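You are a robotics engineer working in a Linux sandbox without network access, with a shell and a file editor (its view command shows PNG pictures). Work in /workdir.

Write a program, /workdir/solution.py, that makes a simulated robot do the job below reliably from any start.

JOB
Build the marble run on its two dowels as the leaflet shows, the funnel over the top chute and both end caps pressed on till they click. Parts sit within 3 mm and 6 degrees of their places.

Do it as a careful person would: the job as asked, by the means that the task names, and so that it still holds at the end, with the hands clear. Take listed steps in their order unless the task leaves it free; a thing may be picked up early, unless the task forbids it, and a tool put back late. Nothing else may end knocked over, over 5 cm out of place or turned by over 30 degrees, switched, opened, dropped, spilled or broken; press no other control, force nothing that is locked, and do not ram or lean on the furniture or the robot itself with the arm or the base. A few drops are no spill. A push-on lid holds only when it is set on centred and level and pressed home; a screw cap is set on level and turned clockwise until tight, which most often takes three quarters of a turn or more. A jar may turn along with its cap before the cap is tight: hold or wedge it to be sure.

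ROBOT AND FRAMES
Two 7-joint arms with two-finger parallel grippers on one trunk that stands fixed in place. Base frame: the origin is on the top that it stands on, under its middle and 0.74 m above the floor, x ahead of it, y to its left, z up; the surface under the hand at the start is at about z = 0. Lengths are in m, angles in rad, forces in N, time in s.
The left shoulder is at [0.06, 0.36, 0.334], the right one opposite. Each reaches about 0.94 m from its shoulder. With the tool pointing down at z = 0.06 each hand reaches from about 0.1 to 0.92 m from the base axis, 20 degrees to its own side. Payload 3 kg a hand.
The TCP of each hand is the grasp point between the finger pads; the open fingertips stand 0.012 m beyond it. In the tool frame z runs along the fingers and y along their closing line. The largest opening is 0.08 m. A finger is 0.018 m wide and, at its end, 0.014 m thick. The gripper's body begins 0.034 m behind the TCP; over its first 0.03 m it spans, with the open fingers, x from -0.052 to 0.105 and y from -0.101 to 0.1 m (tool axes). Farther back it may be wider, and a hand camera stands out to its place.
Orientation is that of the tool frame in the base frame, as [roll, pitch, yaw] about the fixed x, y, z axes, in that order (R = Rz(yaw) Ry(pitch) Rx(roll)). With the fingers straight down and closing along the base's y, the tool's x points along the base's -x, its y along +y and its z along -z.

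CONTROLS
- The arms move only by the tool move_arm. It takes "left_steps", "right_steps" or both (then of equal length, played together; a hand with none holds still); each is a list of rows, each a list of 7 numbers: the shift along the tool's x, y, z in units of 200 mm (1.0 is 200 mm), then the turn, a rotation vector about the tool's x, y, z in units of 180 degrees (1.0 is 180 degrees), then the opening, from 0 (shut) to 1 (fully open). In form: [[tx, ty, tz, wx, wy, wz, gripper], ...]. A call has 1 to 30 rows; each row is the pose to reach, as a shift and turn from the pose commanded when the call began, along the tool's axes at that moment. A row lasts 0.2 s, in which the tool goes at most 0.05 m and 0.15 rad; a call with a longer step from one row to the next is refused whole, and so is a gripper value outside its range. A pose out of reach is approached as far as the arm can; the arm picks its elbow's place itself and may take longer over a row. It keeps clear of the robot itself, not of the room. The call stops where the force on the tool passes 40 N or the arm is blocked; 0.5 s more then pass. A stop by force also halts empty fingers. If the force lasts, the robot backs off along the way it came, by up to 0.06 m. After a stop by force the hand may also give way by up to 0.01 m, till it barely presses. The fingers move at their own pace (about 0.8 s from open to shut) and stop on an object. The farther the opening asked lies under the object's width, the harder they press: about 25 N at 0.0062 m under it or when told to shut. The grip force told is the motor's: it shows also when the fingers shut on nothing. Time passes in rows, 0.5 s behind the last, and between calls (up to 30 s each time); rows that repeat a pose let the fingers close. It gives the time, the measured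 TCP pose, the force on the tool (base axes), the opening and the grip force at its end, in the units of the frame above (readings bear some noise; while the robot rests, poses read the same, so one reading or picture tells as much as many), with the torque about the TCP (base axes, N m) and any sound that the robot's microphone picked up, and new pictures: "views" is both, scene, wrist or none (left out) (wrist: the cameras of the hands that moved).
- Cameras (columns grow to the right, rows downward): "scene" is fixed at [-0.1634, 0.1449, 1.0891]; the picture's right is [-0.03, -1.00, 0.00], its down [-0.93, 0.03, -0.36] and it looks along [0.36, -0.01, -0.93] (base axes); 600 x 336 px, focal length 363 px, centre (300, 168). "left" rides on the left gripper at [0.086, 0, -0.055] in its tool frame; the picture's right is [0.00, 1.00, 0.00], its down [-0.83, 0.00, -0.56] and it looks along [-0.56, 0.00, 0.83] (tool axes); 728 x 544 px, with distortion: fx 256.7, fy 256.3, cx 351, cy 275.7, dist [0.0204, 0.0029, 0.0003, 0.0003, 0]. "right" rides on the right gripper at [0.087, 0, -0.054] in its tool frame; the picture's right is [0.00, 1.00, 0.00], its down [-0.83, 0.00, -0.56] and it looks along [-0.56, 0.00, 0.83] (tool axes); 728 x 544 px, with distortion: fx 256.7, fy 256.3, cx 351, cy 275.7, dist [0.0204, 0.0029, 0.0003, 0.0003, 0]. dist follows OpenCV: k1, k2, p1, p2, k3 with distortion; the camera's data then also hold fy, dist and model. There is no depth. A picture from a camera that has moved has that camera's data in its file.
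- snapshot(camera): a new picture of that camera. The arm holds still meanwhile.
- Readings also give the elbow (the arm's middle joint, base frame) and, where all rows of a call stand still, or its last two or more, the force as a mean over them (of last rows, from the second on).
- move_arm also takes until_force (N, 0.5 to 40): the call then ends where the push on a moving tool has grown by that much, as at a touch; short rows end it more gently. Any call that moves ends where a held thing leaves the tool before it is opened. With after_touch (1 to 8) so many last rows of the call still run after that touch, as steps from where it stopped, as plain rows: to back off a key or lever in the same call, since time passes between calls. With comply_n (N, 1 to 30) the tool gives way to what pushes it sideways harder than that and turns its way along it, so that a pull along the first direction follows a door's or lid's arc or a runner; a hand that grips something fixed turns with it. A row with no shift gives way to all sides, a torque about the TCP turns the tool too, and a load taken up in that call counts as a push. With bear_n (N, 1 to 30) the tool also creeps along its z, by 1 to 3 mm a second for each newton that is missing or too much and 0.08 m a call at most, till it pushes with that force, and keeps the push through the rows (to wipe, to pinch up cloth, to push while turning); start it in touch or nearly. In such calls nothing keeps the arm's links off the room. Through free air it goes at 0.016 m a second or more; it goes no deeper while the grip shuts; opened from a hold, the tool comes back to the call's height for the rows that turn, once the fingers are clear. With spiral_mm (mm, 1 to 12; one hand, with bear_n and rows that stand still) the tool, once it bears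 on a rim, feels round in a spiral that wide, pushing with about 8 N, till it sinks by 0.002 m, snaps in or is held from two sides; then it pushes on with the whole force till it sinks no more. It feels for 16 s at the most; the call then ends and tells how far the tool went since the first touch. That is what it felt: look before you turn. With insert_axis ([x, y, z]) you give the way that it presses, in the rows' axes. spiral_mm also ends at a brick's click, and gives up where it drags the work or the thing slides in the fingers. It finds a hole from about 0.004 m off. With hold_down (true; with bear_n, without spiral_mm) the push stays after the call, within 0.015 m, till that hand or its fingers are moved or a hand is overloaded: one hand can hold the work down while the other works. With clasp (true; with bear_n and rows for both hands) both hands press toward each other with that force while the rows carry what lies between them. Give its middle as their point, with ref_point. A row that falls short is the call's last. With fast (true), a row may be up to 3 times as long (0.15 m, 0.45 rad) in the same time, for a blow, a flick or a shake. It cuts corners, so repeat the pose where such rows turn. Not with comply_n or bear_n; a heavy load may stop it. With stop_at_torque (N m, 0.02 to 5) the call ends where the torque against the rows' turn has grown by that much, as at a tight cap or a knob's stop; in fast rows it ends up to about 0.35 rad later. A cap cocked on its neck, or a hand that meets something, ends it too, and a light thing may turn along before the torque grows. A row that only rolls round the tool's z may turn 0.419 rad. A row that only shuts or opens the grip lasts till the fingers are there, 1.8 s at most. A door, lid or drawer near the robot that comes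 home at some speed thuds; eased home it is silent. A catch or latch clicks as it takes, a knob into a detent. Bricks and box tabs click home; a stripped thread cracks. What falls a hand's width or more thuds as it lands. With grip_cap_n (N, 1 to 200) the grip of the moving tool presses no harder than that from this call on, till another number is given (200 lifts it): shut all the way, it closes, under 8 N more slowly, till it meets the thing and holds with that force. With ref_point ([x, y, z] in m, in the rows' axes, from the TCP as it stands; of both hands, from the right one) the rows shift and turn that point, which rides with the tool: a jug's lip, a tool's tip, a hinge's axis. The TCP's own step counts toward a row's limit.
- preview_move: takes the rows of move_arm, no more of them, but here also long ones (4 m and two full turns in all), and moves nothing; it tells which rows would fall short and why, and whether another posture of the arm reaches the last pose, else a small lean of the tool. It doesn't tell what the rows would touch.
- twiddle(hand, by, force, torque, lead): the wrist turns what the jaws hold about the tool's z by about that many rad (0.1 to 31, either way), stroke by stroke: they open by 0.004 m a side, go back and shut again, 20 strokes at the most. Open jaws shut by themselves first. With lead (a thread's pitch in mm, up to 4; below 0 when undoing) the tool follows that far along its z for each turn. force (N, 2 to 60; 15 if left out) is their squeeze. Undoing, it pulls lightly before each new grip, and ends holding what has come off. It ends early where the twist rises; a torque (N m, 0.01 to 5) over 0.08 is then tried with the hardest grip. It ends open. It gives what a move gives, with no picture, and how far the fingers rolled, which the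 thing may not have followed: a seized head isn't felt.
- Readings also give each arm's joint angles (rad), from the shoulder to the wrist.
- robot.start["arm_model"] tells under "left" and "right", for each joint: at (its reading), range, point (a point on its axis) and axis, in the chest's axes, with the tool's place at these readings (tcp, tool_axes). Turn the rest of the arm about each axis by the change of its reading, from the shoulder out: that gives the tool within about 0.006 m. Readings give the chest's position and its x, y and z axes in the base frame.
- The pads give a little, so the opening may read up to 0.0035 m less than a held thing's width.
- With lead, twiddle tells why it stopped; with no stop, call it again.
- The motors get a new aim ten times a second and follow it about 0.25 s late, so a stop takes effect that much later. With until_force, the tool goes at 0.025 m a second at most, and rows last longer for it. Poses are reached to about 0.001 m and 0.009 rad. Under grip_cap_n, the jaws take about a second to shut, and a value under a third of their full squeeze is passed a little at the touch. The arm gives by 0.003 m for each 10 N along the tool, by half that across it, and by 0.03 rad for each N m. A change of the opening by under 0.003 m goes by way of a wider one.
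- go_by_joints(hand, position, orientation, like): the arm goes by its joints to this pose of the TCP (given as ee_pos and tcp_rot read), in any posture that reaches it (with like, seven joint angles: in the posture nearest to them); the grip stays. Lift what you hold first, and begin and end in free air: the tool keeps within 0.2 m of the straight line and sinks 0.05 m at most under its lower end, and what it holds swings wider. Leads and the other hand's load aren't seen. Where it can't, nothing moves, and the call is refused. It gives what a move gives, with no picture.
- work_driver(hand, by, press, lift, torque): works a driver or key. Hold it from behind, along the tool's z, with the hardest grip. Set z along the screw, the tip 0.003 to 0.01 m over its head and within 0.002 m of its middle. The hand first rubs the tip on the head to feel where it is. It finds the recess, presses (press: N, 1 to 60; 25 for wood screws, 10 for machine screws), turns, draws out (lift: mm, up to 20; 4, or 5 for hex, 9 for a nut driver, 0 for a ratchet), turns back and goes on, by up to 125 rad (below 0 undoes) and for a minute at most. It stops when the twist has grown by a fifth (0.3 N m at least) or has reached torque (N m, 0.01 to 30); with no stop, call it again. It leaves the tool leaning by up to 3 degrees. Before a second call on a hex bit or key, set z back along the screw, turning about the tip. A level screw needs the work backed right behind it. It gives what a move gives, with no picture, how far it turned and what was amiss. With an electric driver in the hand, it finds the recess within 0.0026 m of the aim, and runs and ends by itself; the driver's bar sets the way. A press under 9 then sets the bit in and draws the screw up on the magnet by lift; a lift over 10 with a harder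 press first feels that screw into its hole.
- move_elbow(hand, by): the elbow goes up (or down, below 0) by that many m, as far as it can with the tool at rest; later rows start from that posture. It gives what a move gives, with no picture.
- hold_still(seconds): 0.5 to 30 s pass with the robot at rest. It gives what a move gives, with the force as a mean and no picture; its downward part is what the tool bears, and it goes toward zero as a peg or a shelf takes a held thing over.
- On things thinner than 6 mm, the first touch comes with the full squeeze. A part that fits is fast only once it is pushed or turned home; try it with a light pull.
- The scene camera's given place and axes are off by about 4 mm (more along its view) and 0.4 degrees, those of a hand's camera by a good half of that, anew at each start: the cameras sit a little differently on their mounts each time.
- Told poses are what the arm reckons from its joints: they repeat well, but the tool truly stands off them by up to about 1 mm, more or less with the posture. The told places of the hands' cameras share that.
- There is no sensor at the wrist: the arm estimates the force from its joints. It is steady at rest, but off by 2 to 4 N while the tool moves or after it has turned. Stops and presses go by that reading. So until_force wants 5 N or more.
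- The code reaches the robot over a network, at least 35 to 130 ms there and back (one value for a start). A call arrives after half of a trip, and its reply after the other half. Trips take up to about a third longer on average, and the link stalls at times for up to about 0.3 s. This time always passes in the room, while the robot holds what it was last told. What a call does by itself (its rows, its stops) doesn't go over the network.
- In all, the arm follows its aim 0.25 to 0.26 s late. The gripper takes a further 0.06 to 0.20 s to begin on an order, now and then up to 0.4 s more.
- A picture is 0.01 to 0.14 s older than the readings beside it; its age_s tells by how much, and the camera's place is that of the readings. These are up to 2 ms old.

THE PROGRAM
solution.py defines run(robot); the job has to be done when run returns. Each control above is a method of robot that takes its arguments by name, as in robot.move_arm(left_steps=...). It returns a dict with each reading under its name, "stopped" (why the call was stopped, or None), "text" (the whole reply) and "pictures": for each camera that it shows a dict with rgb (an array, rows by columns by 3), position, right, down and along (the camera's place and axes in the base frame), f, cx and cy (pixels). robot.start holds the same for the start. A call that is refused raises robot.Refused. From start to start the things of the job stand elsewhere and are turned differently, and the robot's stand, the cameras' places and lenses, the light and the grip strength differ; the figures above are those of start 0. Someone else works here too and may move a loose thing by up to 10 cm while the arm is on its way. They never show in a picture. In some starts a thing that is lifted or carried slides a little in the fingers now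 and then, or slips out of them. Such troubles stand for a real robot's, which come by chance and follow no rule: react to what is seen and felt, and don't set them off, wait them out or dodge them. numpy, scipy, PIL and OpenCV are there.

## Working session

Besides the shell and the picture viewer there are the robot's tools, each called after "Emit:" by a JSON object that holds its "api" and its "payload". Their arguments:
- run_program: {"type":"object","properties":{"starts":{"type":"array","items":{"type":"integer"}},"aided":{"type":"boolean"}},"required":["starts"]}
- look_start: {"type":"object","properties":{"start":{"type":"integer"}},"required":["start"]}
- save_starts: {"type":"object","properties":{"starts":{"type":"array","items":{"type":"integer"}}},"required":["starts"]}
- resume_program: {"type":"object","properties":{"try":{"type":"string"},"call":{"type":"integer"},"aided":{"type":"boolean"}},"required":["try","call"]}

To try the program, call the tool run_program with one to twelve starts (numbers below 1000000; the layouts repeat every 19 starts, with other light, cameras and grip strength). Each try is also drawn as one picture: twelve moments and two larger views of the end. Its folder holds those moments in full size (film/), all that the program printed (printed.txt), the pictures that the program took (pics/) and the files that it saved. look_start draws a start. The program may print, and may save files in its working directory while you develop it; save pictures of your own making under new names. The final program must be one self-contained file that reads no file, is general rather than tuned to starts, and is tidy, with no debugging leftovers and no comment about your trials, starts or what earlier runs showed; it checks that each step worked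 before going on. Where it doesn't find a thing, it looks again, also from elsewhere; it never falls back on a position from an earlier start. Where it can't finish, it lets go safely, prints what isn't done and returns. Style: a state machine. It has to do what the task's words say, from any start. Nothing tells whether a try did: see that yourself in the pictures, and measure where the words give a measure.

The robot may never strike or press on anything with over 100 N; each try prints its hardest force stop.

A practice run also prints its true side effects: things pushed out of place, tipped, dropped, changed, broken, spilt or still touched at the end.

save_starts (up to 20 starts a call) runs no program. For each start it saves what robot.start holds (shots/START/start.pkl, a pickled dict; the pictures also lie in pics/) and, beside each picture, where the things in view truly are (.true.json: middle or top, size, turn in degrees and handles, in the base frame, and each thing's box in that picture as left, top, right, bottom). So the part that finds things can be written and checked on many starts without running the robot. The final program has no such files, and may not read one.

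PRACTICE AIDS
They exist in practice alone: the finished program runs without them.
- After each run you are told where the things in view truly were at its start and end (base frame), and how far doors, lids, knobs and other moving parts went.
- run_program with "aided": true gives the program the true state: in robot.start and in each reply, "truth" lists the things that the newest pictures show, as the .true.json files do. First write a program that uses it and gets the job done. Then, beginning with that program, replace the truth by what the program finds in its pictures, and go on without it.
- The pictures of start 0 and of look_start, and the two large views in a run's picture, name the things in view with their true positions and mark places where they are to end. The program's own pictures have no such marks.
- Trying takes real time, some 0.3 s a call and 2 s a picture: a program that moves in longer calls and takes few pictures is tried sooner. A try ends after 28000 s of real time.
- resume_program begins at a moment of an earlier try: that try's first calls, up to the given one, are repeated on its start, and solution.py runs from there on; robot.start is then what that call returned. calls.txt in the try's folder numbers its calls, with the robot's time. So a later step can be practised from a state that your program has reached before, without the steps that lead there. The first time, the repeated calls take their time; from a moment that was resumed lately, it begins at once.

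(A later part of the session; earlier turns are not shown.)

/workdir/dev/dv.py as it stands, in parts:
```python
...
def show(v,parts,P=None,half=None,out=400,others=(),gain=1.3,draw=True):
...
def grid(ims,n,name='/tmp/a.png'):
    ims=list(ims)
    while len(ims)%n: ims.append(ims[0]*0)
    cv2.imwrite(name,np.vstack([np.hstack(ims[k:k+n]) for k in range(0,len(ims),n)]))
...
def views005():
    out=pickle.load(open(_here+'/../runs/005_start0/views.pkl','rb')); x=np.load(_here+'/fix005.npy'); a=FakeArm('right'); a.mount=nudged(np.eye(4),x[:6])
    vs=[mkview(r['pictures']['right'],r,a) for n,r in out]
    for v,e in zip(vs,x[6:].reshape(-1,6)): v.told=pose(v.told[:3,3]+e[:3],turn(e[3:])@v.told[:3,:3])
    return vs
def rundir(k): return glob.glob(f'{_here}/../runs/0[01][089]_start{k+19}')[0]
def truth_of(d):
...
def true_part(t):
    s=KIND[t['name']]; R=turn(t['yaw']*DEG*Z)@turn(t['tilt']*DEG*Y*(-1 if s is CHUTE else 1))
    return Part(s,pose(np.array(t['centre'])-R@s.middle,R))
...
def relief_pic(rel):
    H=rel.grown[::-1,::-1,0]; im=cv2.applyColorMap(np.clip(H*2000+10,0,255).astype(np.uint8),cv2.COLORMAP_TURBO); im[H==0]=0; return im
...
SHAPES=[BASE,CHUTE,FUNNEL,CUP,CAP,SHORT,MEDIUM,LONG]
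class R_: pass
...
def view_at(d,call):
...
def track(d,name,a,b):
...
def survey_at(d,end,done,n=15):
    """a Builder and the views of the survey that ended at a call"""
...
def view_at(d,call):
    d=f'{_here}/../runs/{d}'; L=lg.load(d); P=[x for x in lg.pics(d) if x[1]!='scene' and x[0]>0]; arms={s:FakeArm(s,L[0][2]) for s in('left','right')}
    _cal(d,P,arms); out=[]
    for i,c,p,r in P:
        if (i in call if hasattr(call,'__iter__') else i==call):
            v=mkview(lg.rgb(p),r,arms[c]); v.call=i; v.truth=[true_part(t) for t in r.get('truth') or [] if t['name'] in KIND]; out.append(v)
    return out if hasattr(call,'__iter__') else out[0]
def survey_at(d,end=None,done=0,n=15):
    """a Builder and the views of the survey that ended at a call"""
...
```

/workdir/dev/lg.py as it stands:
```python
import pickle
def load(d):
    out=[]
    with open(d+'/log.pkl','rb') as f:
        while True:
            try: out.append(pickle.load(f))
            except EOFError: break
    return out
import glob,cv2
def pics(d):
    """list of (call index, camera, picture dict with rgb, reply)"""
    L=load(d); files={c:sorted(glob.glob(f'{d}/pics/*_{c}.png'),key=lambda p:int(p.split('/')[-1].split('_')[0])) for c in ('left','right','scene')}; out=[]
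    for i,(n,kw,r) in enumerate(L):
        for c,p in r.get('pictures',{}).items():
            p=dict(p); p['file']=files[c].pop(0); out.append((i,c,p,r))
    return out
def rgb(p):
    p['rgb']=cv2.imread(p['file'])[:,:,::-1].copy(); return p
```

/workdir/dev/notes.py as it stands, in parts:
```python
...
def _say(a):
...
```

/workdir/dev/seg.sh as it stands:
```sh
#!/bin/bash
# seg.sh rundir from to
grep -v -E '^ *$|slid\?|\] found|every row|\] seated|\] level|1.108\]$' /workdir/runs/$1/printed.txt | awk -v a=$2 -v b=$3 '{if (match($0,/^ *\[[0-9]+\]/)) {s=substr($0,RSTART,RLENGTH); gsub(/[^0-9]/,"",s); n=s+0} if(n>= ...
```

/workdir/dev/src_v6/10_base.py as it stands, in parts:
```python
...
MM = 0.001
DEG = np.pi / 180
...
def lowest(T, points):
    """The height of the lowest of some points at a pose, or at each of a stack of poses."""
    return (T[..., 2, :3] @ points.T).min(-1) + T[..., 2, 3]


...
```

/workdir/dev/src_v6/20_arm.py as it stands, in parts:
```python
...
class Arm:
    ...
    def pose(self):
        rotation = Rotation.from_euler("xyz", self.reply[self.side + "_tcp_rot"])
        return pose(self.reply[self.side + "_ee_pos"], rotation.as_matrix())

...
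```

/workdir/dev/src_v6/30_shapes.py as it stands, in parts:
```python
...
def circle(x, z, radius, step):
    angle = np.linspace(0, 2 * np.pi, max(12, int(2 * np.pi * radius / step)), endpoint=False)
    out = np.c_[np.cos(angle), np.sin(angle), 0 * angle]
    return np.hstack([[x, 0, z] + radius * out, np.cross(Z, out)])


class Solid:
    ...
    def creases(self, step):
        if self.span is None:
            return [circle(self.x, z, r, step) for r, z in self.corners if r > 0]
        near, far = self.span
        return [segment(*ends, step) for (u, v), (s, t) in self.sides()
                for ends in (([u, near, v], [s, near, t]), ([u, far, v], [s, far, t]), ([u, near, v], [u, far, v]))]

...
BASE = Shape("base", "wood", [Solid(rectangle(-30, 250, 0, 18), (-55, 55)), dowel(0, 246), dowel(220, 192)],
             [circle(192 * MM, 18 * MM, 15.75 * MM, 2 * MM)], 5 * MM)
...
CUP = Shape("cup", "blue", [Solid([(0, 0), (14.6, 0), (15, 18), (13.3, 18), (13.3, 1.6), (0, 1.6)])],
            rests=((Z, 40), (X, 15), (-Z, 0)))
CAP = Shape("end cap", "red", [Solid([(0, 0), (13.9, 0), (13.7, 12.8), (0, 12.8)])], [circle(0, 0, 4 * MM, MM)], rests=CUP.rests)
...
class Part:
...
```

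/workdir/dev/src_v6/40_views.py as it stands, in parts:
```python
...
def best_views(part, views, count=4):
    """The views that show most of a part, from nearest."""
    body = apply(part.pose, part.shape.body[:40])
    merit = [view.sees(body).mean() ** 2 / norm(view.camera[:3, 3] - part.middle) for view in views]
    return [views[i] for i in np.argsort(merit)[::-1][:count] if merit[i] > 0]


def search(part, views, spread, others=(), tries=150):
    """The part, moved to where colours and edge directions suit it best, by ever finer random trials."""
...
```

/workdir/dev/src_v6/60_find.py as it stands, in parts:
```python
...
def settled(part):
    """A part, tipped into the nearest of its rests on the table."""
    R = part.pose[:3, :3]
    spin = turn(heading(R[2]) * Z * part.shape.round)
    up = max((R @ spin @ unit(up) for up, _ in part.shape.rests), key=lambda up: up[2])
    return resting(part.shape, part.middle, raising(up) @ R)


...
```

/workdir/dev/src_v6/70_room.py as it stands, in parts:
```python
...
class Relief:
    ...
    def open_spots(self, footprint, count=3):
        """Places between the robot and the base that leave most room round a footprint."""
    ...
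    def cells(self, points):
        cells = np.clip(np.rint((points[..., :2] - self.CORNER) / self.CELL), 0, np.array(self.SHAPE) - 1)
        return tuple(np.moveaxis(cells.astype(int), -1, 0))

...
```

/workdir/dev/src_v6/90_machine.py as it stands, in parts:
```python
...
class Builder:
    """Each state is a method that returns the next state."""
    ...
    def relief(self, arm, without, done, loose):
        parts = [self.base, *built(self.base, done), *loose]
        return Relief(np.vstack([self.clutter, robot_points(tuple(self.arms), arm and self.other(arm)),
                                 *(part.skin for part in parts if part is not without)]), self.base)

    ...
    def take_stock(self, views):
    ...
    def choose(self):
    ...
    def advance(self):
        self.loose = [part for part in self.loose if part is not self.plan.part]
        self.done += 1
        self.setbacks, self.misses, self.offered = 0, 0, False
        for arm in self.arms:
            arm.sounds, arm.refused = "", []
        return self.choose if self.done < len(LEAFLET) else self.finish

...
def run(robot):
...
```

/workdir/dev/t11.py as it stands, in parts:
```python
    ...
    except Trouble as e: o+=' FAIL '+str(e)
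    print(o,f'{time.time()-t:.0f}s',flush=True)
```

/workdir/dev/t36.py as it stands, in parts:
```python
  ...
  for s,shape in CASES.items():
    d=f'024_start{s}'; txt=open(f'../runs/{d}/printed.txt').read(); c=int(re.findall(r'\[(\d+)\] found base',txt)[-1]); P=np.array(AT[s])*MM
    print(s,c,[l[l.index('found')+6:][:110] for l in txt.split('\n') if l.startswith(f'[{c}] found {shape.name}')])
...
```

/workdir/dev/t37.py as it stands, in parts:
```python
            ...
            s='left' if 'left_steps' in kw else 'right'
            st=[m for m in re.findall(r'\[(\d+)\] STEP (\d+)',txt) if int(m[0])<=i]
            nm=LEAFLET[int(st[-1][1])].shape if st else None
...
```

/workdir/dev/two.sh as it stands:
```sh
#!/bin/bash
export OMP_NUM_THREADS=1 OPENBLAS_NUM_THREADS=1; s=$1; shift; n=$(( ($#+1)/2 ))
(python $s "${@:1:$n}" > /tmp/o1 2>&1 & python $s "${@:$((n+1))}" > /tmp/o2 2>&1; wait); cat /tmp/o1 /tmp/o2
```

Emit:
{"api": "run_program", "payload": {"starts": [110,111,112]}}

```text
start 110: the program ran to its end; ended at 1376 s after 470 calls; force stops 0; side effects: none; picture: runs/025_start110/film.png
truly, at the start (base frame, m): catch cup middle [0.191, 0.093, 0.009], turned -117.0 degrees; short spacer middle [0.494, -0.068, 0.012], turned -41.0 degrees; medium spacer middle [0.322, -0.235, 0.028], turned -125.0 degrees; marble chute middle [0.306, 0.37, 0.034], turned 175.0 degrees; short spacer middle [0.465, 0.118, 0.012], turned 21.0 degrees; long spacer middle [0.495, -0.002, 0.036], turned 4.0 degrees; marble chute middle [0.302, 0.322, 0.034], turned 175.0 degrees; short spacer middle [0.225, -0.019, 0.012], turned -102.0 degrees; long spacer middle [0.43, -0.268, 0.036], turned 3.0 degrees; marble chute middle [0.297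, 0.275, 0.034], turned 175.0 degrees; marble funnel middle [0.148, -0.195, 0.014], turned 55.0 degrees; red end cap middle [0.127, 0.072, 0.007], turned -73.0 degrees; red end cap middle [0.162, -0.079, 0.007], turned 89.0 degrees; marble run leaflet middle [0.629, 0.045, 0.133], turned -90.0 degrees; marble run base middle [0.365, 0.045, 0.123], turned -90.0 degrees; spacer rack middle [0.365, -0.185, 0.015], turned -90.0 degrees
truly, at the end (base frame, m): catch cup middle [0.364, -0.037, 0.023], turned -35.0 degrees; marble chute middle [0.364, 0.045, 0.126], turned 90.0 degrees; long spacer middle [0.363, -0.065, 0.092], turned -11.0 degrees; marble chute middle [0.364, 0.046, 0.064], turned -90.0 degrees; short spacer middle [0.364, -0.064, 0.154], turned -97.0 degrees; long spacer middle [0.365, 0.155, 0.154], turned 33.0 degrees; marble chute middle [0.364, 0.046, 0.188], turned -90.0 degrees; marble funnel middle [0.364, 0.124, 0.222], turned -91.0 degrees; red end cap middle [0.365, 0.156, 0.243], turned -138.0 degrees; red end cap middle [0.363, -0.065, 0.191], turned 59.0 degrees
Trouble: stopped in row 12 (left hand): the held thing left the tool; the commanded pose is now the measured one
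Trouble: stopped in row 26 (right hand): the held thing left the tool; the commanded pose is now the measured one
Trouble: stopped in row 8 (left hand): the held thing left the tool; the commanded pose is now the measured one
The marble run is built.

start 111: the program ran to its end; ended at 1080 s after 403 calls; force stops 0; side effects: none; picture: runs/025_start111/film.png
truly, at the start (base frame, m): catch cup middle [0.247, 0.384, 0.009], turned -170.0 degrees; short spacer middle [0.472, 0.342, 0.012], turned 28.0 degrees; medium spacer middle [0.589, -0.018, 0.024], turned -157.0 degrees; marble chute middle [0.26, 0.613, 0.013], turned -3.0 degrees; short spacer middle [0.141, -0.032, 0.012], turned 36.0 degrees; long spacer middle [0.47, 0.17, 0.036], turned -75.0 degrees; marble chute middle [0.252, 0.514, 0.034], turned -174.0 degrees; short spacer middle [0.293, -0.011, 0.016], turned 36.0 degrees; long spacer middle [0.468, 0.297, 0.036], turned 167.0 degrees; marble chute middle [0.257, 0.466, 0.034], turned -174.0 degrees; marble funnel middle [0.249, 0.114, 0.014], turned -11.0 degrees; red end cap middle [0.252, 0.265, 0.007], turned 2.0 degrees; red end cap middle [0.206, 0.189, 0.007], turned 23.0 degrees; marble run leaflet middle [0.629, 0.245, 0.133], turned -90.0 degrees; spacer rack middle [0.365, 0.015, 0.015], turned -90.0 degrees; long rail middle [0.365, -0.109, 0.027], turned 0.0 degrees
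truly, at the end (base frame, m): catch cup middle [0.366, 0.164, 0.023], turned -2.0 degrees; short spacer middle [0.366, 0.135, 0.154], turned 3.0 degrees; medium spacer middle [0.365, 0.356, 0.042], turned -70.0 degrees; marble chute middle [0.365, 0.246, 0.064], turned -90.0 degrees; long spacer middle [0.367, 0.135, 0.092], turned -71.0 degrees; marble chute middle [0.366, 0.245, 0.126], turned 90.0 degrees; long spacer middle [0.366, 0.355, 0.154], turned -164.0 degrees; marble chute middle [0.366, 0.245, 0.188], turned -90.0 degrees; marble funnel middle [0.365, 0.324, 0.222], turned -90.0 degrees; red end cap middle [0.365, 0.355, 0.245], turned 73.0 degrees; red end cap middle [0.366, 0.136, 0.191], turned 4.0 degrees
Trouble: the fingers missed the short spacer
The marble run is built.

start 112: the program ran to its end; ended at 991 s after 372 calls; force stops 0; side effects: none; picture: runs/025_start112/film.png
truly, at the start (base frame, m): catch cup middle [0.489, 0.106, 0.009], turned -9.0 degrees; short spacer middle [0.458, -0.076, 0.012], turned -157.0 degrees; medium spacer middle [0.46, 0.057, 0.024], turned -177.0 degrees; marble chute middle [0.326, 0.364, 0.034], turned -176.0 degrees; short spacer middle [0.195, -0.226, 0.016], turned -21.0 degrees; long spacer middle [0.507, -0.246, 0.036], turned 8.0 degrees; marble chute middle [0.329, 0.316, 0.034], turned -176.0 degrees; short spacer middle [0.289, -0.221, 0.016], turned 30.0 degrees; long spacer middle [0.267, 0.132, 0.036], turned 115.0 degrees; marble chute middle [0.333, 0.268, 0.034], turned -176.0 degrees; marble funnel middle [0.219, -0.031, 0.014], turned -80.0 degrees; red end cap middle [0.468, 0.001, 0.007], turned -46.0 degrees; red end cap middle [0.275, -0.111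, 0.007], turned 1.0 degrees; marble run leaflet middle [0.626, 0.045, 0.133], turned -90.0 degrees; chute rest middle [0.329, 0.316, 0.022], turned -86.0 degrees; marble run base middle [0.365, 0.045, 0.123], turned -90.0 degrees
truly, at the end (base frame, m): catch cup middle [0.365, -0.037, 0.023], turned 83.0 degrees; marble chute middle [0.365, 0.045, 0.126], turned 90.0 degrees; short spacer middle [0.364, -0.064, 0.154], turned 10.0 degrees; long spacer middle [0.365, -0.064, 0.092], turned 40.0 degrees; marble chute middle [0.365, 0.046, 0.064], turned -90.0 degrees; long spacer middle [0.365, 0.155, 0.154], turned 109.0 degrees; marble chute middle [0.365, 0.046, 0.188], turned -90.0 degrees; marble funnel middle [0.365, 0.124, 0.222], turned -90.0 degrees; red end cap middle [0.365, -0.065, 0.189], turned -116.0 degrees; red end cap middle [0.365, 0.155, 0.245], turned 21.0 degrees
The marble run is built.
```

View /tmp/a.png

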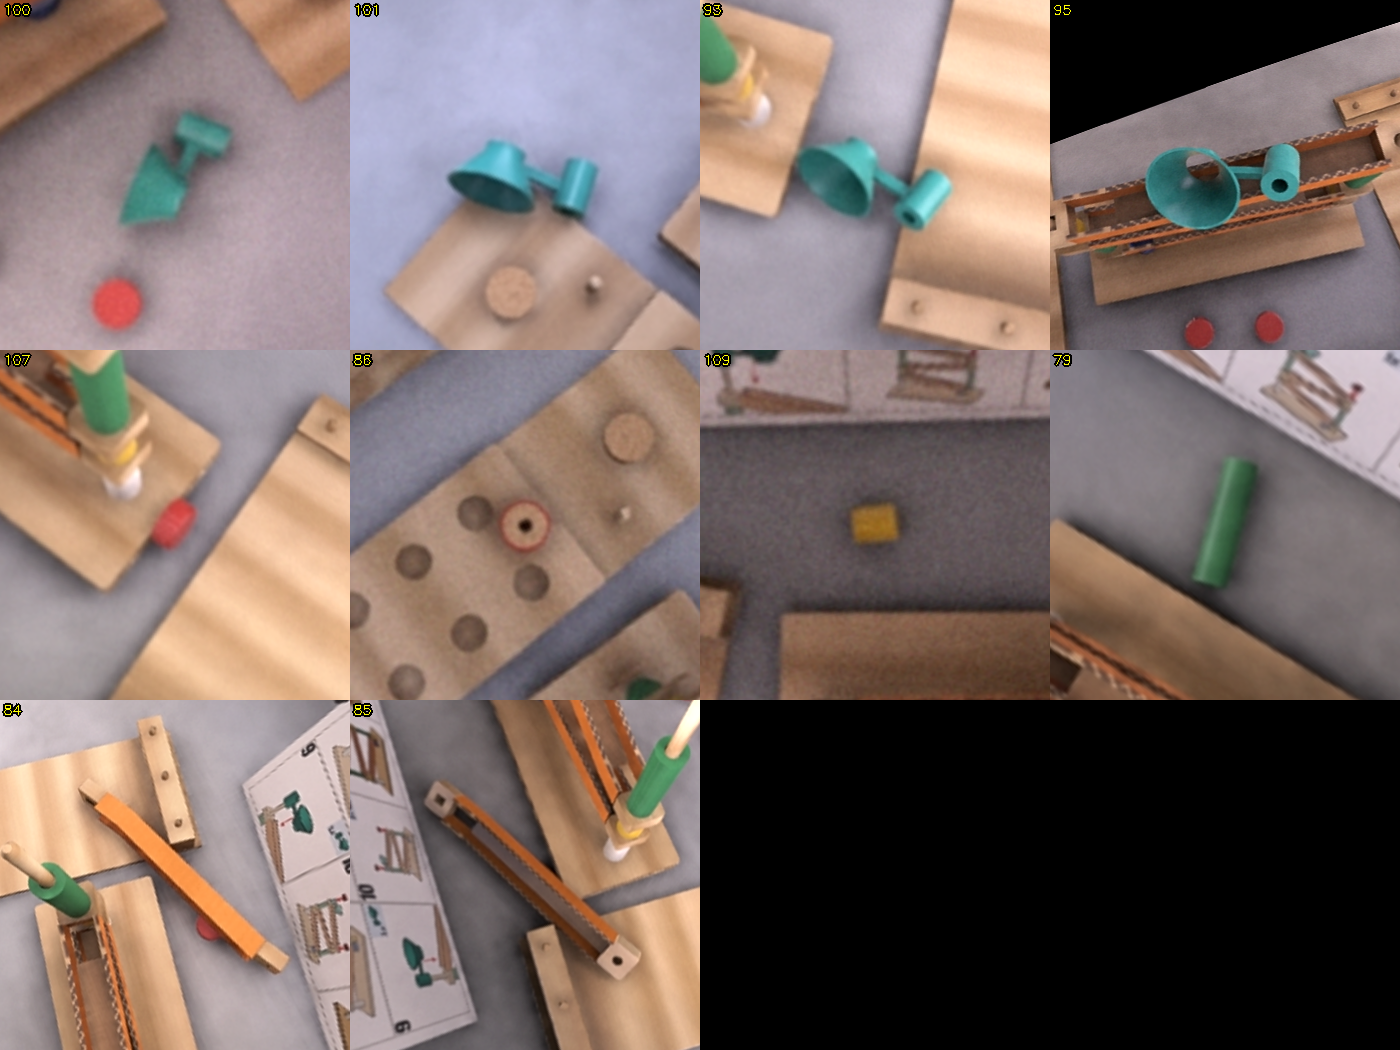

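```bash
cd /workdir/dev && for s in 87 79 109; do echo "== $s"; grep -E "STEP|Trouble" ../runs/024_start$s/printed.txt | cut -c1-150 | uniq -c | sed 's/^ *//' ; done; grep -h "DROP" ../runs/024*/printed.txt | awk '{print $4}' | sort | uniq -c
```

```text
== 87
1 [30] STEP 0 DETOUR left cup cost 47.4 w30 pick [481 390  18] yaw 170 pitch -0 grasp [-2  0 18] yaw 0 pitch -0 to [125 188  23] yaw 74 pitch -38
1 [74] STEP 0 DETOUR left cup cost 57.8 w30 pick [482 390  18] yaw 170 pitch -0 grasp [-2  0 18] yaw 0 pitch 0 to [125 188  23] yaw 74 pitch -38
1 [118] STEP 0 DETOUR left cup cost 57.8 w30 pick [482 391  18] yaw 170 pitch -0 grasp [-2  0 18] yaw 0 pitch -0 to [125 188  23] yaw 74 pitch -38
1 [162] STEP 0 DETOUR left cup cost 47.3 w30 pick [482 391  18] yaw 160 pitch -0 grasp [-2  0 18] yaw 0 pitch -0 to [125 188  23] yaw 74 pitch -38
1 Trouble: the fingers missed the cup
1 [202] STEP 0  left cup cost 10.2 w30 pick [451 328  20] yaw 190 pitch -29 grasp [-2  0 20] yaw 0 pitch -29 to [367 265  34] yaw 233 pitch -29
1 [225] STEP 1  left medium spacer cost 0.8 w20 pick [474 149  34] yaw 170 pitch -7 grasp [ 0  0 34] yaw 0 pitch -7 to [365 455 258] yaw 210 pitch -7
1 [244] STEP 2  right short spacer cost 3.7 w20 pick [255 295  16] yaw 190 pitch -21 grasp [ 0  0 17] yaw 0 pitch -21 to [366 235 187] yaw 180 pitch -21
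1 [267] STEP 3  left chute cost 8.1 w28 pick [293 660  42] yaw 344 pitch -20 grasp [103   0   5] yaw 180 pitch -20 to [365 352  71] yaw 90 pitch -20
1 Trouble: DROP 3 chute [397.1 415.6 340. ]
1 [309] STEP 3  left chute cost 13.7 w4 pick [284 626  45] yaw 344 pitch -20 grasp [103 -12   9] yaw 180 pitch -20 to [353 352  75] yaw 90 pitch -20
1 [339] STEP 4  left short spacer cost 3.2 w20 pick [462 271  16] yaw 180 pitch -21 grasp [ 0  0 16] yaw 0 pitch -21 to [365 456 240] yaw 210 pitch -21
1 [359] STEP 5  right long spacer cost 0.2 w20 pick [221 190  58] yaw 280 pitch -0 grasp [ 0  0 58] yaw 0 pitch 0 to [366 235 228] yaw 270 pitch 0
1 Trouble: DROP 5 long spacer [325.  189.3 340. ]
1 [402] STEP 5  right long spacer cost 0.2 w20 pick [257 192  58] yaw 250 pitch -0 grasp [ 0  0 58] yaw 0 pitch 0 to [366 235 228] yaw 240 pitch 0
1 [425] STEP 6  left chute cost 4.4 w28 pick [238 580  39] yaw 165 pitch -20 grasp [117   0   3] yaw 0 pitch -20 to [365 352 131] yaw 90 pitch -20
1 [453] STEP 7  right long spacer cost 2.9 w20 pick [196 291  57] yaw 320 pitch 37 grasp [ 0  0 58] yaw 0 pitch 37 to [365 456 282] yaw 270 pitch 37
1 [479] STEP 8  left short spacer cost 23.9 w20 pick [246 409  22] yaw 280 pitch -52 grasp [ 0  0 22] yaw 0 pitch -52 to [366 234 192] yaw 210 pitch -52
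1 [503] STEP 9  left chute cost 24.2 w28 pick [473 467  34] yaw 208 pitch -13 grasp [175   0  -5] yaw 180 pitch -20 to [365 280 185] yaw 90 pitch -20
1 Trouble: the chute is not to be seen at its place
1 [556] STEP 9  right chute cost 34.3 w4 pick [234 317  36] yaw 192 pitch -31 grasp [ 62 -12  18] yaw 180 pitch -45 to [354 394 208] yaw 90 pitch -45
1 Trouble: the chute can't go to its place as it is held
8 Trouble: the base is not to be seen
== 79
1 [29] STEP 0  left cup cost 13.3 w30 pick [259 334  20] yaw 170 pitch -29 grasp [-2  0 20] yaw 0 pitch -29 to [367 265  34] yaw 232 pitch -29
1 [52] STEP 1  left medium spacer cost 1.5 w20 pick [461 219  34] yaw 200 pitch -14 grasp [ 0  0 34] yaw 0 pitch -14 to [365 455 258] yaw 240 pitch -14
1 [71] STEP 2  right short spacer cost 9.4 w20 pick [193 288  20] yaw 110 pitch -45 grasp [ 0  0 22] yaw 360 pitch -45 to [365 235 192] yaw 135 pitch -4
1 [96] STEP 3 DETOUR right end cap cost 12.4 w28 pick [212 406  17] yaw 160 pitch -45 grasp [ 0  0 18] yaw 0 pitch -45 to [131 155  22] yaw 170 pitch -2
1 Trouble: the right arm can't get at the end cap that way
1 [100] STEP 3 DETOUR left end cap cost 16.3 w28 pick [212 406  17] yaw 160 pitch -45 grasp [ 0  0 18] yaw 0 pitch -45 to [135 155  21] yaw 110 pitch -4
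1 [120] STEP 3  left chute cost 6.4 w28 pick [190 678  22] yaw 21 pitch -13 grasp [103   0   5] yaw 180 pitch -20 to [365 352  71] yaw 90 pitch -20
1 Trouble: the hand met something on its way to the chute
1 [159] STEP 3  left chute cost 7.4 w28 pick [212 687  24] yaw 21 pitch -23 grasp [80  0  9] yaw 180 pitch -30 to [365 375  76] yaw 90 pitch -30
1 Trouble: the hand met something on its way to the chute
1 [199] STEP 3  left chute cost 8.5 w28 pick [189 677  23] yaw 201 pitch -17 grasp [105   0   5] yaw 0 pitch -10 to [366 350  71] yaw 270 pitch -10
1 Trouble: the hand met something on its way to the chute
1 [240] STEP 3  left chute cost 8.9 w28 pick [203 682  22] yaw 200 pitch -17 grasp [90  0  7] yaw 0 pitch -10 to [366 365  73] yaw 270 pitch -10
1 Trouble: the hand met something on its way to the chute
1 [281] STEP 3  left chute cost 11.9 w28 pick [165 668  21] yaw 20 pitch -3 grasp [130   0   1] yaw 180 pitch -10 to [366 325  66] yaw 90 pitch -10
1 Trouble: DROP 3 chute [419.8 337.9 340. ]
1 [327] STEP 3  left chute cost 5.2 w28 pick [408 343  36] yaw 177 pitch -12 grasp [103   0   5] yaw 180 pitch -20 to [365 352  71] yaw 90 pitch -20
1 [356] STEP 4  left short spacer cost 3.4 w20 pick [387  33  15] yaw 90 pitch 0 grasp [ 0  0 15] yaw 0 pitch 0 to [366 455 239] yaw 150 pitch -0
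1 Trouble: DROP 4 short spacer [387.2  33.3 266.2]
1 [395] STEP 4  right short spacer cost 8.9 w20 pick [202 328  21] yaw 130 pitch -45 grasp [ 0  0 22] yaw 0 pitch -45 to [366 455 246] yaw 60 pitch -45
1 [417] STEP 5  left long spacer cost 0.8 w20 pick [469 385  58] yaw 190 pitch -14 grasp [ 0  0 58] yaw 360 pitch -14 to [365 234 228] yaw 165 pitch -14
1 [440] STEP 6  left chute cost 8.3 w28 pick [245 571  39] yaw 181 pitch -20 grasp [117   0   3] yaw 0 pitch -20 to [365 352 131] yaw 90 pitch -20
1 [465] STEP 7  left long spacer cost 3.8 w20 pick [599  92  58] yaw 40 pitch -52 grasp [ 0  0 58] yaw 360 pitch -52 to [366 455 282] yaw 135 pitch -52
1 Trouble: DROP 7 long spacer [365.2 395.8 344. ]
7 Trouble: no way to take the long spacer
1 [695] STEP 7  left long spacer cost 7.3 w20 pick [ 353 -166   27] yaw 0 pitch -15 grasp [ 7  0 58] yaw 0 pitch 75 to [368 462 282] yaw 75 pitch 75
1 Trouble: the fingers missed the long spacer
1 Trouble: no way to take the long spacer
== 109
1 [29] STEP 0  left cup cost 6.4 w30 pick [182 106  20] yaw 130 pitch -21 grasp [-2  0 20] yaw 0 pitch -21 to [366 -85  34] yaw 233 pitch -21
1 Trouble: stopped in row 27 (left hand): the held thing left the tool; the commanded pose is now the measured one
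1 [73] STEP 0  left cup cost 7.7 w30 pick [366 -34  38] yaw 310 pitch -24 grasp [-2  0 20] yaw 0 pitch -21 to [364 -85  34] yaw 307 pitch -21
3 Trouble: the cup did not go on
1 [129] STEP 1  left medium spacer cost 0.5 w20 pick [450 -24  34] yaw 160 pitch -7 grasp [ 0  0 34] yaw 0 pitch -7 to [364 107 258] yaw 164 pitch -7
1 [149] STEP 2  left short spacer cost 2.2 w20 pick [471 -76  16] yaw 340 pitch -14 grasp [ 0  0 15] yaw 0 pitch -14 to [ 360 -114  185] yaw 329 pitch -
1 Trouble: the fingers missed the short spacer
1 [187] STEP 2  right short spacer cost 1.6 w20 pick [472   3  15] yaw 180 pitch 0 grasp [ 0  0 15] yaw 0 pitch 0 to [ 360 -114  185] yaw 179 pitch 0
1 Trouble: DROP 2 short spacer [430.1 -84.7 340. ]
1 [225] STEP 2  left short spacer cost 1.4 w20 pick [ 193 -105   15] yaw 360 pitch -0 grasp [ 0  0 15] yaw 0 pitch 0 to [ 360 -114  185] yaw 14 pitch -0
1 [244] STEP 3  right chute cost 8.4 w28 pick [343 245  44] yaw 348 pitch -25 grasp [92  0  7] yaw 180 pitch -25 to [362  14  73] yaw 89 pitch -25
1 Trouble: DROP 3 chute [360. 213. 340.]
1 [289] STEP 3  right chute cost 4.3 w28 pick [349 231  65] yaw 310 pitch -24 grasp [92  0  7] yaw 180 pitch -25 to [363  14  74] yaw 89 pitch -25
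1 [320] STEP 4  left short spacer cost 2.2 w20 pick [ 129 -123   16] yaw 150 pitch -21 grasp [ 0  0 17] yaw 0 pitch -21 to [365 106 241] yaw 194 pitch -
1 [344] STEP 5  left long spacer cost 0.4 w20 pick [ 481 -159   58] yaw 200 pitch 0 grasp [ 0  0 58] yaw 0 pitch 0 to [ 360 -114  228] yaw 194 pitch 0
1 [362] STEP 6  right chute cost 2.1 w28 pick [323 200  41] yaw 348 pitch -20 grasp [103   0   5] yaw 180 pitch -20 to [362 -11 133] yaw 269 pitch -20
1 [391] STEP 7  right long spacer cost 0.8 w20 pick [ 583 -296   58] yaw 220 pitch 7 grasp [ 0  0 58] yaw 0 pitch 7 to [365 106 282] yaw 269 pitch 7
1 Trouble: DROP 7 long spacer [ 582.6 -295.7  304. ]
1 [430] STEP 7  right long spacer cost 0.9 w20 pick [ 585 -295   58] yaw 210 pitch 7 grasp [ 0  0 58] yaw 360 pitch 7 to [365 106 282] yaw 254 pitch 7
10 Trouble: no way to take the short spacer
      7 chute
      1 cup
      4 end
      4 funnel
      8 long
      8 short
```

```bash
cd /workdir/dev && W=170 ./seg.sh 024_start87 30 60; grep "^\[30\] found" ../runs/024_start87/printed.txt | cut -c1-130; echo; W=190 ./seg.sh 024_start79 120 130;  W=190 ./seg.sh 024_start79 159 170; grep -h "STEP 0" ../runs/*_start{11,30,49,68,106}/printed.txt 2>/dev/null | cut -c1-150
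```

```text
[30] STEP 0 DETOUR left cup cost 47.4 w30 pick [481 390  18] yaw 170 pitch -0 grasp [-2  0 18] yaw 0 pitch -0 to [125 188  23] yaw 74 pitch -38
[39] close cup [478.7 390.5   8.7] [  0.1  -0.4 170. ] sc 0.66 <err [-0.3  0.5 -0.3] y-32 t0> [-0.8  0.1 -0.2]
[41] at pick [-0.3 -0.3  0.3] 37.90
[42] grip 29.00 [-0.8 -2.5  0.6]
[42] pinched cup [478.7 390.3   8.9] [  0.   -0.4 169.9] sc 0.55 <err [-0.3  0.3 -0.1] y-32 t0>
[45] in hand cup [125.6 196.  333.6] [ 16.  -37.1  64.6] sc 0.56 <err [ 0.6  0.  -0.4] y-139 t40> [ 0.7 -0.  -0.4] [-0.1  0.  -0. ] 29.00
[45] retarget inf
[45] retarget inf
[30] found base [365.6 345.3 122.5] [  0.    0.  -89.9] sc 0.65
[30] found cup [479.5 390.4   8.9] [-0.1  0.3 -0. ] sc 0.68 <err [ 0.5  0.4 -0.1] y-32 t0>
[30] found medium spacer [473.9 149.5  23.7] [-0.3 -0.1  0. ] sc 0.73 <err [ 0.9  0.5 -0.3] y-165 t0>
[30] found short spacer [245.6 408.8  11.4] [ 0.  -0.2 -0. ] sc 0.76 <err [ 0.6 -0.2 -0.6] y-138 t0>
[30] found short spacer [255.  295.2  11.3] [-0.1 -0.1  0. ] sc 0.76 <err [ 1.   0.2 -0.7] y32 t0>
[30] found short spacer [462.5 271.2  11.8] [ 0. -0. -0.] sc 0.74 <err [ 1.5  0.2 -0.2] y110 t0>
[30] found chute [274.  615.9  34.7] [  0.7   0.2 164.4] sc 0.61 <err [ 1.  -0.1  0.7] y164 t0>
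[30] found chute [244.8 578.6  34.4] [ -0.3   0.1 165. ] sc 0.57 <err [0.8 0.6 0.4] y165 t0>
[30] found chute [286.8 662.   34.8] [  0.9   0.2 164.3] sc 0.56 <err [0.8 0.  0.8] y164 t0>
[30] found long spacer [195.7 291.   35.6] [-0.2  0.  -0. ] sc 0.86 <err [ 0.7 -0.  -0.4] y-90 t0>
[30] found long spacer [220.6 189.7  35.3] [-0.2 -0.   0. ] sc 0.82 <err [ 0.6 -0.3 -0.7] y-48 t0>
[30] found funnel [183.6  64.   22. ] [-0.2 -0.4 27.8] sc 0.60 <err [ 0.6 -0.  -1. ] y28 t0>
[30] found end cap [479.2 451.8   6.2] [-0.2  0.1 -0. ] sc 0.80 <err [ 1.2  0.8 -0.8] y-48 t0>
[30] found end cap [481.3 195.7   6.3] [-0.1  0.1 -0. ] sc 0.75 <err [ 1.3  0.7 -0.7] y98 t0>

[120] set down end cap [135.2 154.7   6.4] [  0.    0.1 110. ] sc 0.71 <err [ 1.2  0.7 -0.6] y167 t0>
[120] STEP 3  left chute cost 6.4 w28 pick [190 678  22] yaw 21 pitch -13 grasp [103   0   5] yaw 180 pitch -20 to [365 352  71] yaw 90 pitch -20
[127] close chute [183.  674.   15.9] [  12.2   -7.1 -160.5] sc 0.66 <err [ 1.  -0.  -0.1] y-161 t15> [-0.2 -0.4 -0.3]
  [129] move_arm stopped in row 5 (left hand): TOUCH
  [130] move_arm stopped in row 2 (left hand): TOUCH
Trouble: the hand met something on its way to the chute
[159] STEP 3  left chute cost 7.4 w28 pick [212 687  24] yaw 21 pitch -23 grasp [80  0  9] yaw 180 pitch -30 to [365 375  76] yaw 90 pitch -30
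[169] close chute [182.9 674.   16. ] [  12.3   -7.1 -160.6] sc 0.63 <err [ 0.9 -0.  -0. ] y-161 t15> [-0.3 -0.2 -0.4]
[28] STEP 0 DETOUR left cup cost 21.2 w30 pick [481 388  19] yaw 180 pitch 7 grasp [-2  0 19] yaw 0 pitch 7 to [125 156  22] yaw 90 pitch -33
[46] STEP 0  left cup cost 13.2 w30 pick [125 167  20] yaw 90 pitch -29 grasp [-2  0 20] yaw 0 pitch -29 to [366 264  35] yaw 232 pitch -29
```

```bash
cd /workdir/dev && W=170 ./seg.sh 024_start109 73 129 | grep -v TOUCH
```

```text
[73] STEP 0  left cup cost 7.7 w30 pick [366 -34  38] yaw 310 pitch -24 grasp [-2  0 20] yaw 0 pitch -21 to [364 -85  34] yaw 307 pitch -21
[83] close cup [364.7 -34.7  24.5] [ -4.2  -2.4 -49.9] sc 0.65 <err [-1.3  1.3 -2.5] y106 t0> [-2.2  1.3 -2.6]
[85] at pick [0.4 0.3 0.1] 37.90
[86] grip 29.30 [-0.6  0.7  0.8]
[86] pinched cup [364.7 -34.   25.3] [ -3.6  -2.4 -50.2] sc 0.44 <err [-1.3  1.  -1.7] y107 t0>
[89] in hand cup [365.8 -87.2  49.3] [  0.   -0.  -52.4] sc 0.43 <err [-1.2  1.8 -1.7] y104 t4> [ 0.5 -0.1 -0.2] [ 0. -0. -0.] 29.10
[89] retarget 5.64
[89] base base [364.7  -4.8 122.9] [  0.   -0.  -89.9] sc 0.78 <err [-0.3  0.2 -0.1] y-90 t0> [-0.9  0.2 -0.2]
[94] entry 3.51 [ 0.2 -0.7 -0. ] [1.3 0.2 1.3]
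Trouble: the cup did not go on
[100] in hand cup [364.7 -86.4  49.6] [  0.1  -0.  -52.7] sc 0.42 <err [-1.3  1.6 -2.4] y105 t4> [-0.3  0.1  0.2] [-0.1  0.   0. ] 29.00
[100] retarget 4.71
[100] base base [362.2  -3.2 122.8] [ -0.1  -0.1 -91.2] sc 0.77 <err [ 0.2  0.8 -0.2] y-91 t0> [-0.2  1.5 -0.2]
[105] entry 3.40 [ 0.7 -0.1  0. ] [-0.8  1.2  1.7]
Trouble: the cup did not go on
[110] in hand cup [362.4 -85.2  49. ] [  0.2  -0.2 -52.8] sc 0.42 <err [-1.6  1.8 -2. ] y105 t3> [ 0.1  0.3 -0.2] [ 0.1  0.  -0. ] 29.00
[110] retarget 5.62
[110] base base [362.2  -3.2 122.9] [  0.1  -0.  -91.2] sc 0.76 <err [ 0.2  0.8 -0.1] y-91 t0> [ 0.3  0.1 -0. ]
[115] entry 3.26 [ 1.1 -0.5  0. ] [1.  0.8 1.3]
Trouble: the cup did not go on
[121] in hand cup [358.8 -84.8  49.1] [  0.    0.2 -53.8] sc 0.41 <err [-1.2  2.2 -1.9] y104 t3> [ 0.1 -0.3 -0.1] [-0. -0.  0.] 28.80
[121] retarget 5.62
[121] base base [362.1  -3.5 123. ] [  0.    0.  -91.2] sc 0.77 <err [ 0.1  0.5 -0. ] y-91 t0> [-0.3 -0.2  0.1]
[126] entry 0.39 [0.  0.5 0.4] [ 1.3 -0.3 -0.2]
[127] down 0.19 [-0.2 -0.   0.2] [-0.1  1.   0.3]
[129] verify cup [360.2 -86.2  23.3] [ -0.    0.  -91.2] sc 0.84 <err [0.2 0.8 0.3] y104 t0>
[129] STEP 1  left medium spacer cost 0.5 w20 pick [450 -24  34] yaw 160 pitch -7 grasp [ 0  0 34] yaw 0 pitch -7 to [364 107 258] yaw 164 pitch -7
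```

```bash
cd /workdir/dev && cat > x.py <<'E'
from dv import *
track('024_start79','marble chute',127,131)
track('024_start79','marble chute',169,173)
b,vs=survey_at('024_start79',159,3); b.first_views=vs; b.first_stock=[true_part(t) for t in b.truth]
import dv; dv.note=lambda *a:None
b.take_stock(vs)
P=np.array([.19,.678,.02]); v=view_at('024_start79',127)
rel=b.relief(b.arms[0],None,3,b.loose); im=relief_pic(rel)
r,c=rel.cells(P); r=449-r; c=799-c
ims=[cv2.resize(v.rgb[:,:,::-1],(640,480)),cv2.resize(show(best_views(Part(CAP,pose(P)),vs,1)[0],[],P,0.16,640,draw=False,gain=1.1)[80:560],(640,480)),cv2.resize(im[r-60:r+60,c-80:c+80],(640,480),interpolation=0)]
b,vs=survey_at('024_start87'); b.take_stock(vs); rel=b.relief(None,None,0,b.loose); im=relief_pic(rel)
for s in rel.open_spots(CUP.body[:60]-CUP.middle,6):
    r,c=rel.cells(s); cv2.circle(im,(799-int(c),449-int(r)),4,(255,255,255),-1); print(s)
ims.append(cv2.resize(im[50:450,100:633],(640,480)))
grid(ims,2)
E
python x.py
```

```text
127 415.9 [190.2 678.4  99.7] [-6.0, -2.9, 2.8] w 0.0538 0.1 ([182.0, 674.0, 16.0], -161.0, 15, [-27.2, -17.7, 77.7]) 
128 418.0 [189.2 677.8  50.3] [-5.8, -1.7, 3.5] w 0.0336 0.0 ([182.0, 674.0, 16.0], -161.0, 15, [-15.4, -6.8, 31.0]) 
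129 419.7 [189.9 678.3  38. ] [1.0, 0.9, -0.9] w 0.0336 0.1 ([182.0, 674.0, 16.0], -161.0, 15, [-13.5, -3.8, 19.2]) 
130 420.8 [189.4 678.1  37.8] [-1.2, -0.8, 0.4] w 0.0336 0.1 ([182.0, 674.0, 16.0], -161.0, 14, [-13.0, -3.8, 19.1]) 
131 422.0 [189.8 677.8  37.8] [-1.2, -1.2, 0.4] w 0.0336 0.0 ([183.0, 674.0, 16.0], -160.0, 13, [-12.3, -3.8, 19.2]) 
169 576.0 [211.7 686.6  99.8] [-0.9, -0.6, 0.5] w 0.054 0.1 ([182.0, 674.0, 16.0], -161.0, 15, [-62.2, -17.6, 62.4]) 
170 578.1 [211.4 686.1  52.1] [0.4, -1.0, -0.7] w 0.0341 0.0 ([182.0, 674.0, 16.0], -161.0, 15, [-43.2, -7.2, 19.8]) 
171 579.8 [211.  686.6  39.4] [-1.0, 0.0, 1.3] w 0.0341 0.0 ([182.0, 674.0, 16.0], -161.0, 15, [-38.2, -3.8, 8.7]) 
172 580.9 [211.2 686.8  38.8] [-0.1, 0.8, 0.0] w 0.0341 0.1 ([183.0, 674.0, 16.0], -161.0, 15, [-37.4, -3.2, 8.5]) 
173 582.1 [211.5 686.5  38.8] [-0.1, 1.2, -0.4] w 0.0341 0.2 ([183.0, 674.0, 16.0], -161.0, 15, [-37.5, -3.6, 8.4]) 
[0.21 0.47 0.  ]
[0.17 0.5  0.  ]
[0.13 0.21 0.  ]
[0.13 0.53 0.  ]
[0.25 0.5  0.  ]
[0.21 0.36 0.  ]
```

View /tmp/a.png

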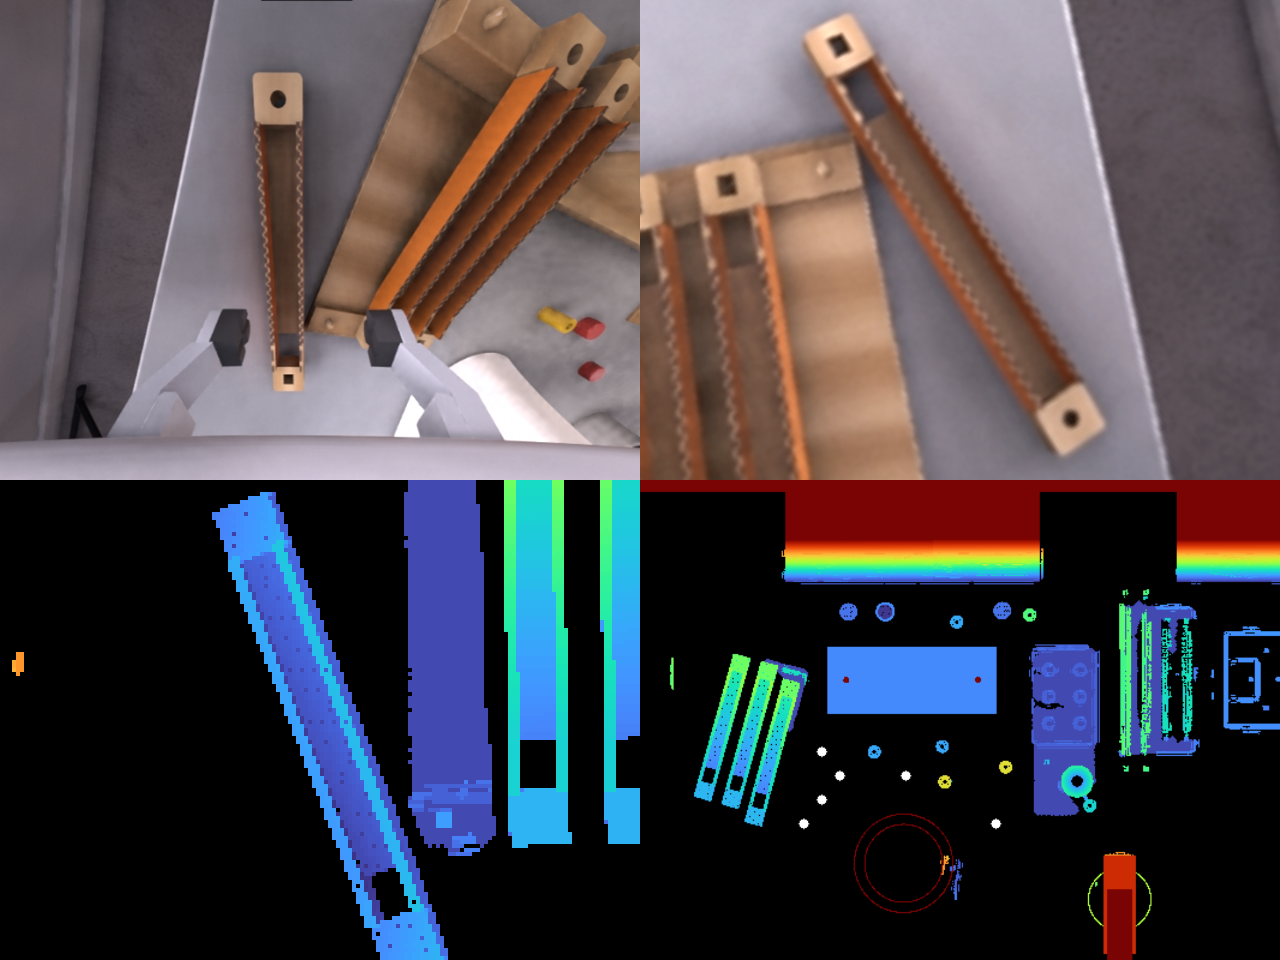

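```bash
cd /workdir/dev && cat >> dv.py <<'E'

import re as _re
def case(run,call=None,fresh=False):
    """a Builder as it was after the survey that ended at a call (default: the last) of a run"""
    d=os.path.basename(glob.glob(f'{_here}/../runs/'+(run if '_' in run else f'*_start{run}'))[-1]); txt=open(f'{_here}/../runs/{d}/printed.txt').read()
    calls=[int(c) for c in _re.findall(r'\[(\d+)\] found base',txt)]; call=int(call or calls[-1])
    f=f'{_here}/cache/case_{d}_{call}.pkl'; r=R_()
    if fresh or not os.path.exists(f):
        done=max([0]+[int(k) for c,k in _re.findall(r'\[(\d+)\] STEP (\d+)',txt) if int(c)<=call])
        last=[l for l in txt.split('\n') if (m:=_re.match(r'\[(\d+)\] (STEP|verify)',l)) and int(m[1])<call]
        if last and 'verify' in last[-1] and float(_re.search(r'sc ([\d.]+)',last[-1])[1])>.3 and not _re.search(rf'\[{call}\] STEP',txt): done+=1
        b,vs=survey_at(d,call,done)
        if call!=calls[0]: b0,b.first_views=survey_at(d); b.first_stock=[true_part(t) for t in b0.truth]; b.base=[p for p in b.first_stock if p.shape is BASE][0]
        b.take_stock(vs); st=dict(b.robot.start); st['pictures']={}
        pickle.dump((st,done,b.clutter,[(SHAPES.index(p.shape),p.pose,p.score) for p in [b.base,*b.loose]]),open(f,'wb'))
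    r.start,done,clutter,parts=pickle.load(open(f,'rb')); b=Builder(r); b.clutter=clutter; b.done=done; b.setbacks=1
    b.base,*b.loose=[Part(SHAPES[i],T,s) for i,T,s in parts]; globals()['REC']=None; return b
E
cat > t38.py <<'E'
# play the planner on a recorded survey: run[:call]
from dv import *
import sys,dv
_note=dv.note
for a in sys.argv[1:]:
    dv.note=lambda *a:None; b=case(*a.split(':')); print('==',a,'done',b.done,flush=True); n0=b.done
    for k in range(int(os.environ.get('N',5))):
        t=time.time()
        try:
            while b.choose()==b.choose: pass
        except Trouble as e: print('  Trouble',e.args[0],f'{time.time()-t:.0f}s'); break
        p=b.plan; e=Rotation.from_matrix(p.goal[:3,:3]).as_euler('xyz')/DEG
        print(' ',b.done,'' if b.final else 'DETOUR',_say(p),f'roll {np.arcsin(p.pick[2,1])/DEG:.0f}','' if b.final else f'-> {np.round(e)} drop {lowest(p.goal,p.part.shape.creases[:,:3])/MM:.0f}',f'{time.time()-t:.0f}s',flush=True)
        if b.final:
            b.advance()
            if b.done>=min(13,n0+int(os.environ.get('STEPS',1))): break
        else: b.loose[b.loose.index(p.part)]=replace(settled(Part(p.part.shape,p.goal)),score=.7)
E
time ./two.sh t38.py 100 101 93 95 109 87:30 84 85 87:309 79 107 86
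```

```text
== 100 done 10
  Trouble no way to take the funnel 20s
== 101 done 10
  Trouble no way to take the funnel 19s
== 93 done 10
  Trouble no way to take the funnel 21s
== 95 done 10
  Trouble no way to take the funnel 20s
== 109 done 8
  Trouble no way to take the short spacer 32s
== 87:30 done 0
Traceback (most recent call last):
  File "/workdir/dev/t38.py", line 13, in <module>
    print(' ',b.done,'' if b.final else 'DETOUR',_say(p),f'roll {np.arcsin(p.pick[2,1])/DEG:.0f}','' if b.final else f'-> {np.round(e)} drop {lowest(p.goal,p.part.shape.creases[:,:3])/MM:.0f}',f'{time.time()-t:.0f}s',flush=True)
                                                 ^^^^
NameError: name '_say' is not defined
== 84 done 9
  Trouble no way to take the chute 30s
== 85 done 9
  Trouble no way to take the chute 19s
== 87:309 done 3
Traceback (most recent call last):
  File "/workdir/dev/t38.py", line 13, in <module>
    print(' ',b.done,'' if b.final else 'DETOUR',_say(p),f'roll {np.arcsin(p.pick[2,1])/DEG:.0f}','' if b.final else f'-> {np.round(e)} drop {lowest(p.goal,p.part.shape.creases[:,:3])/MM:.0f}',f'{time.time()-t:.0f}s',flush=True)
                                                 ^^^^
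NameError: name '_say' is not defined
real	3m52.476s
user	6m43.968s
sys	0m2.897s
```

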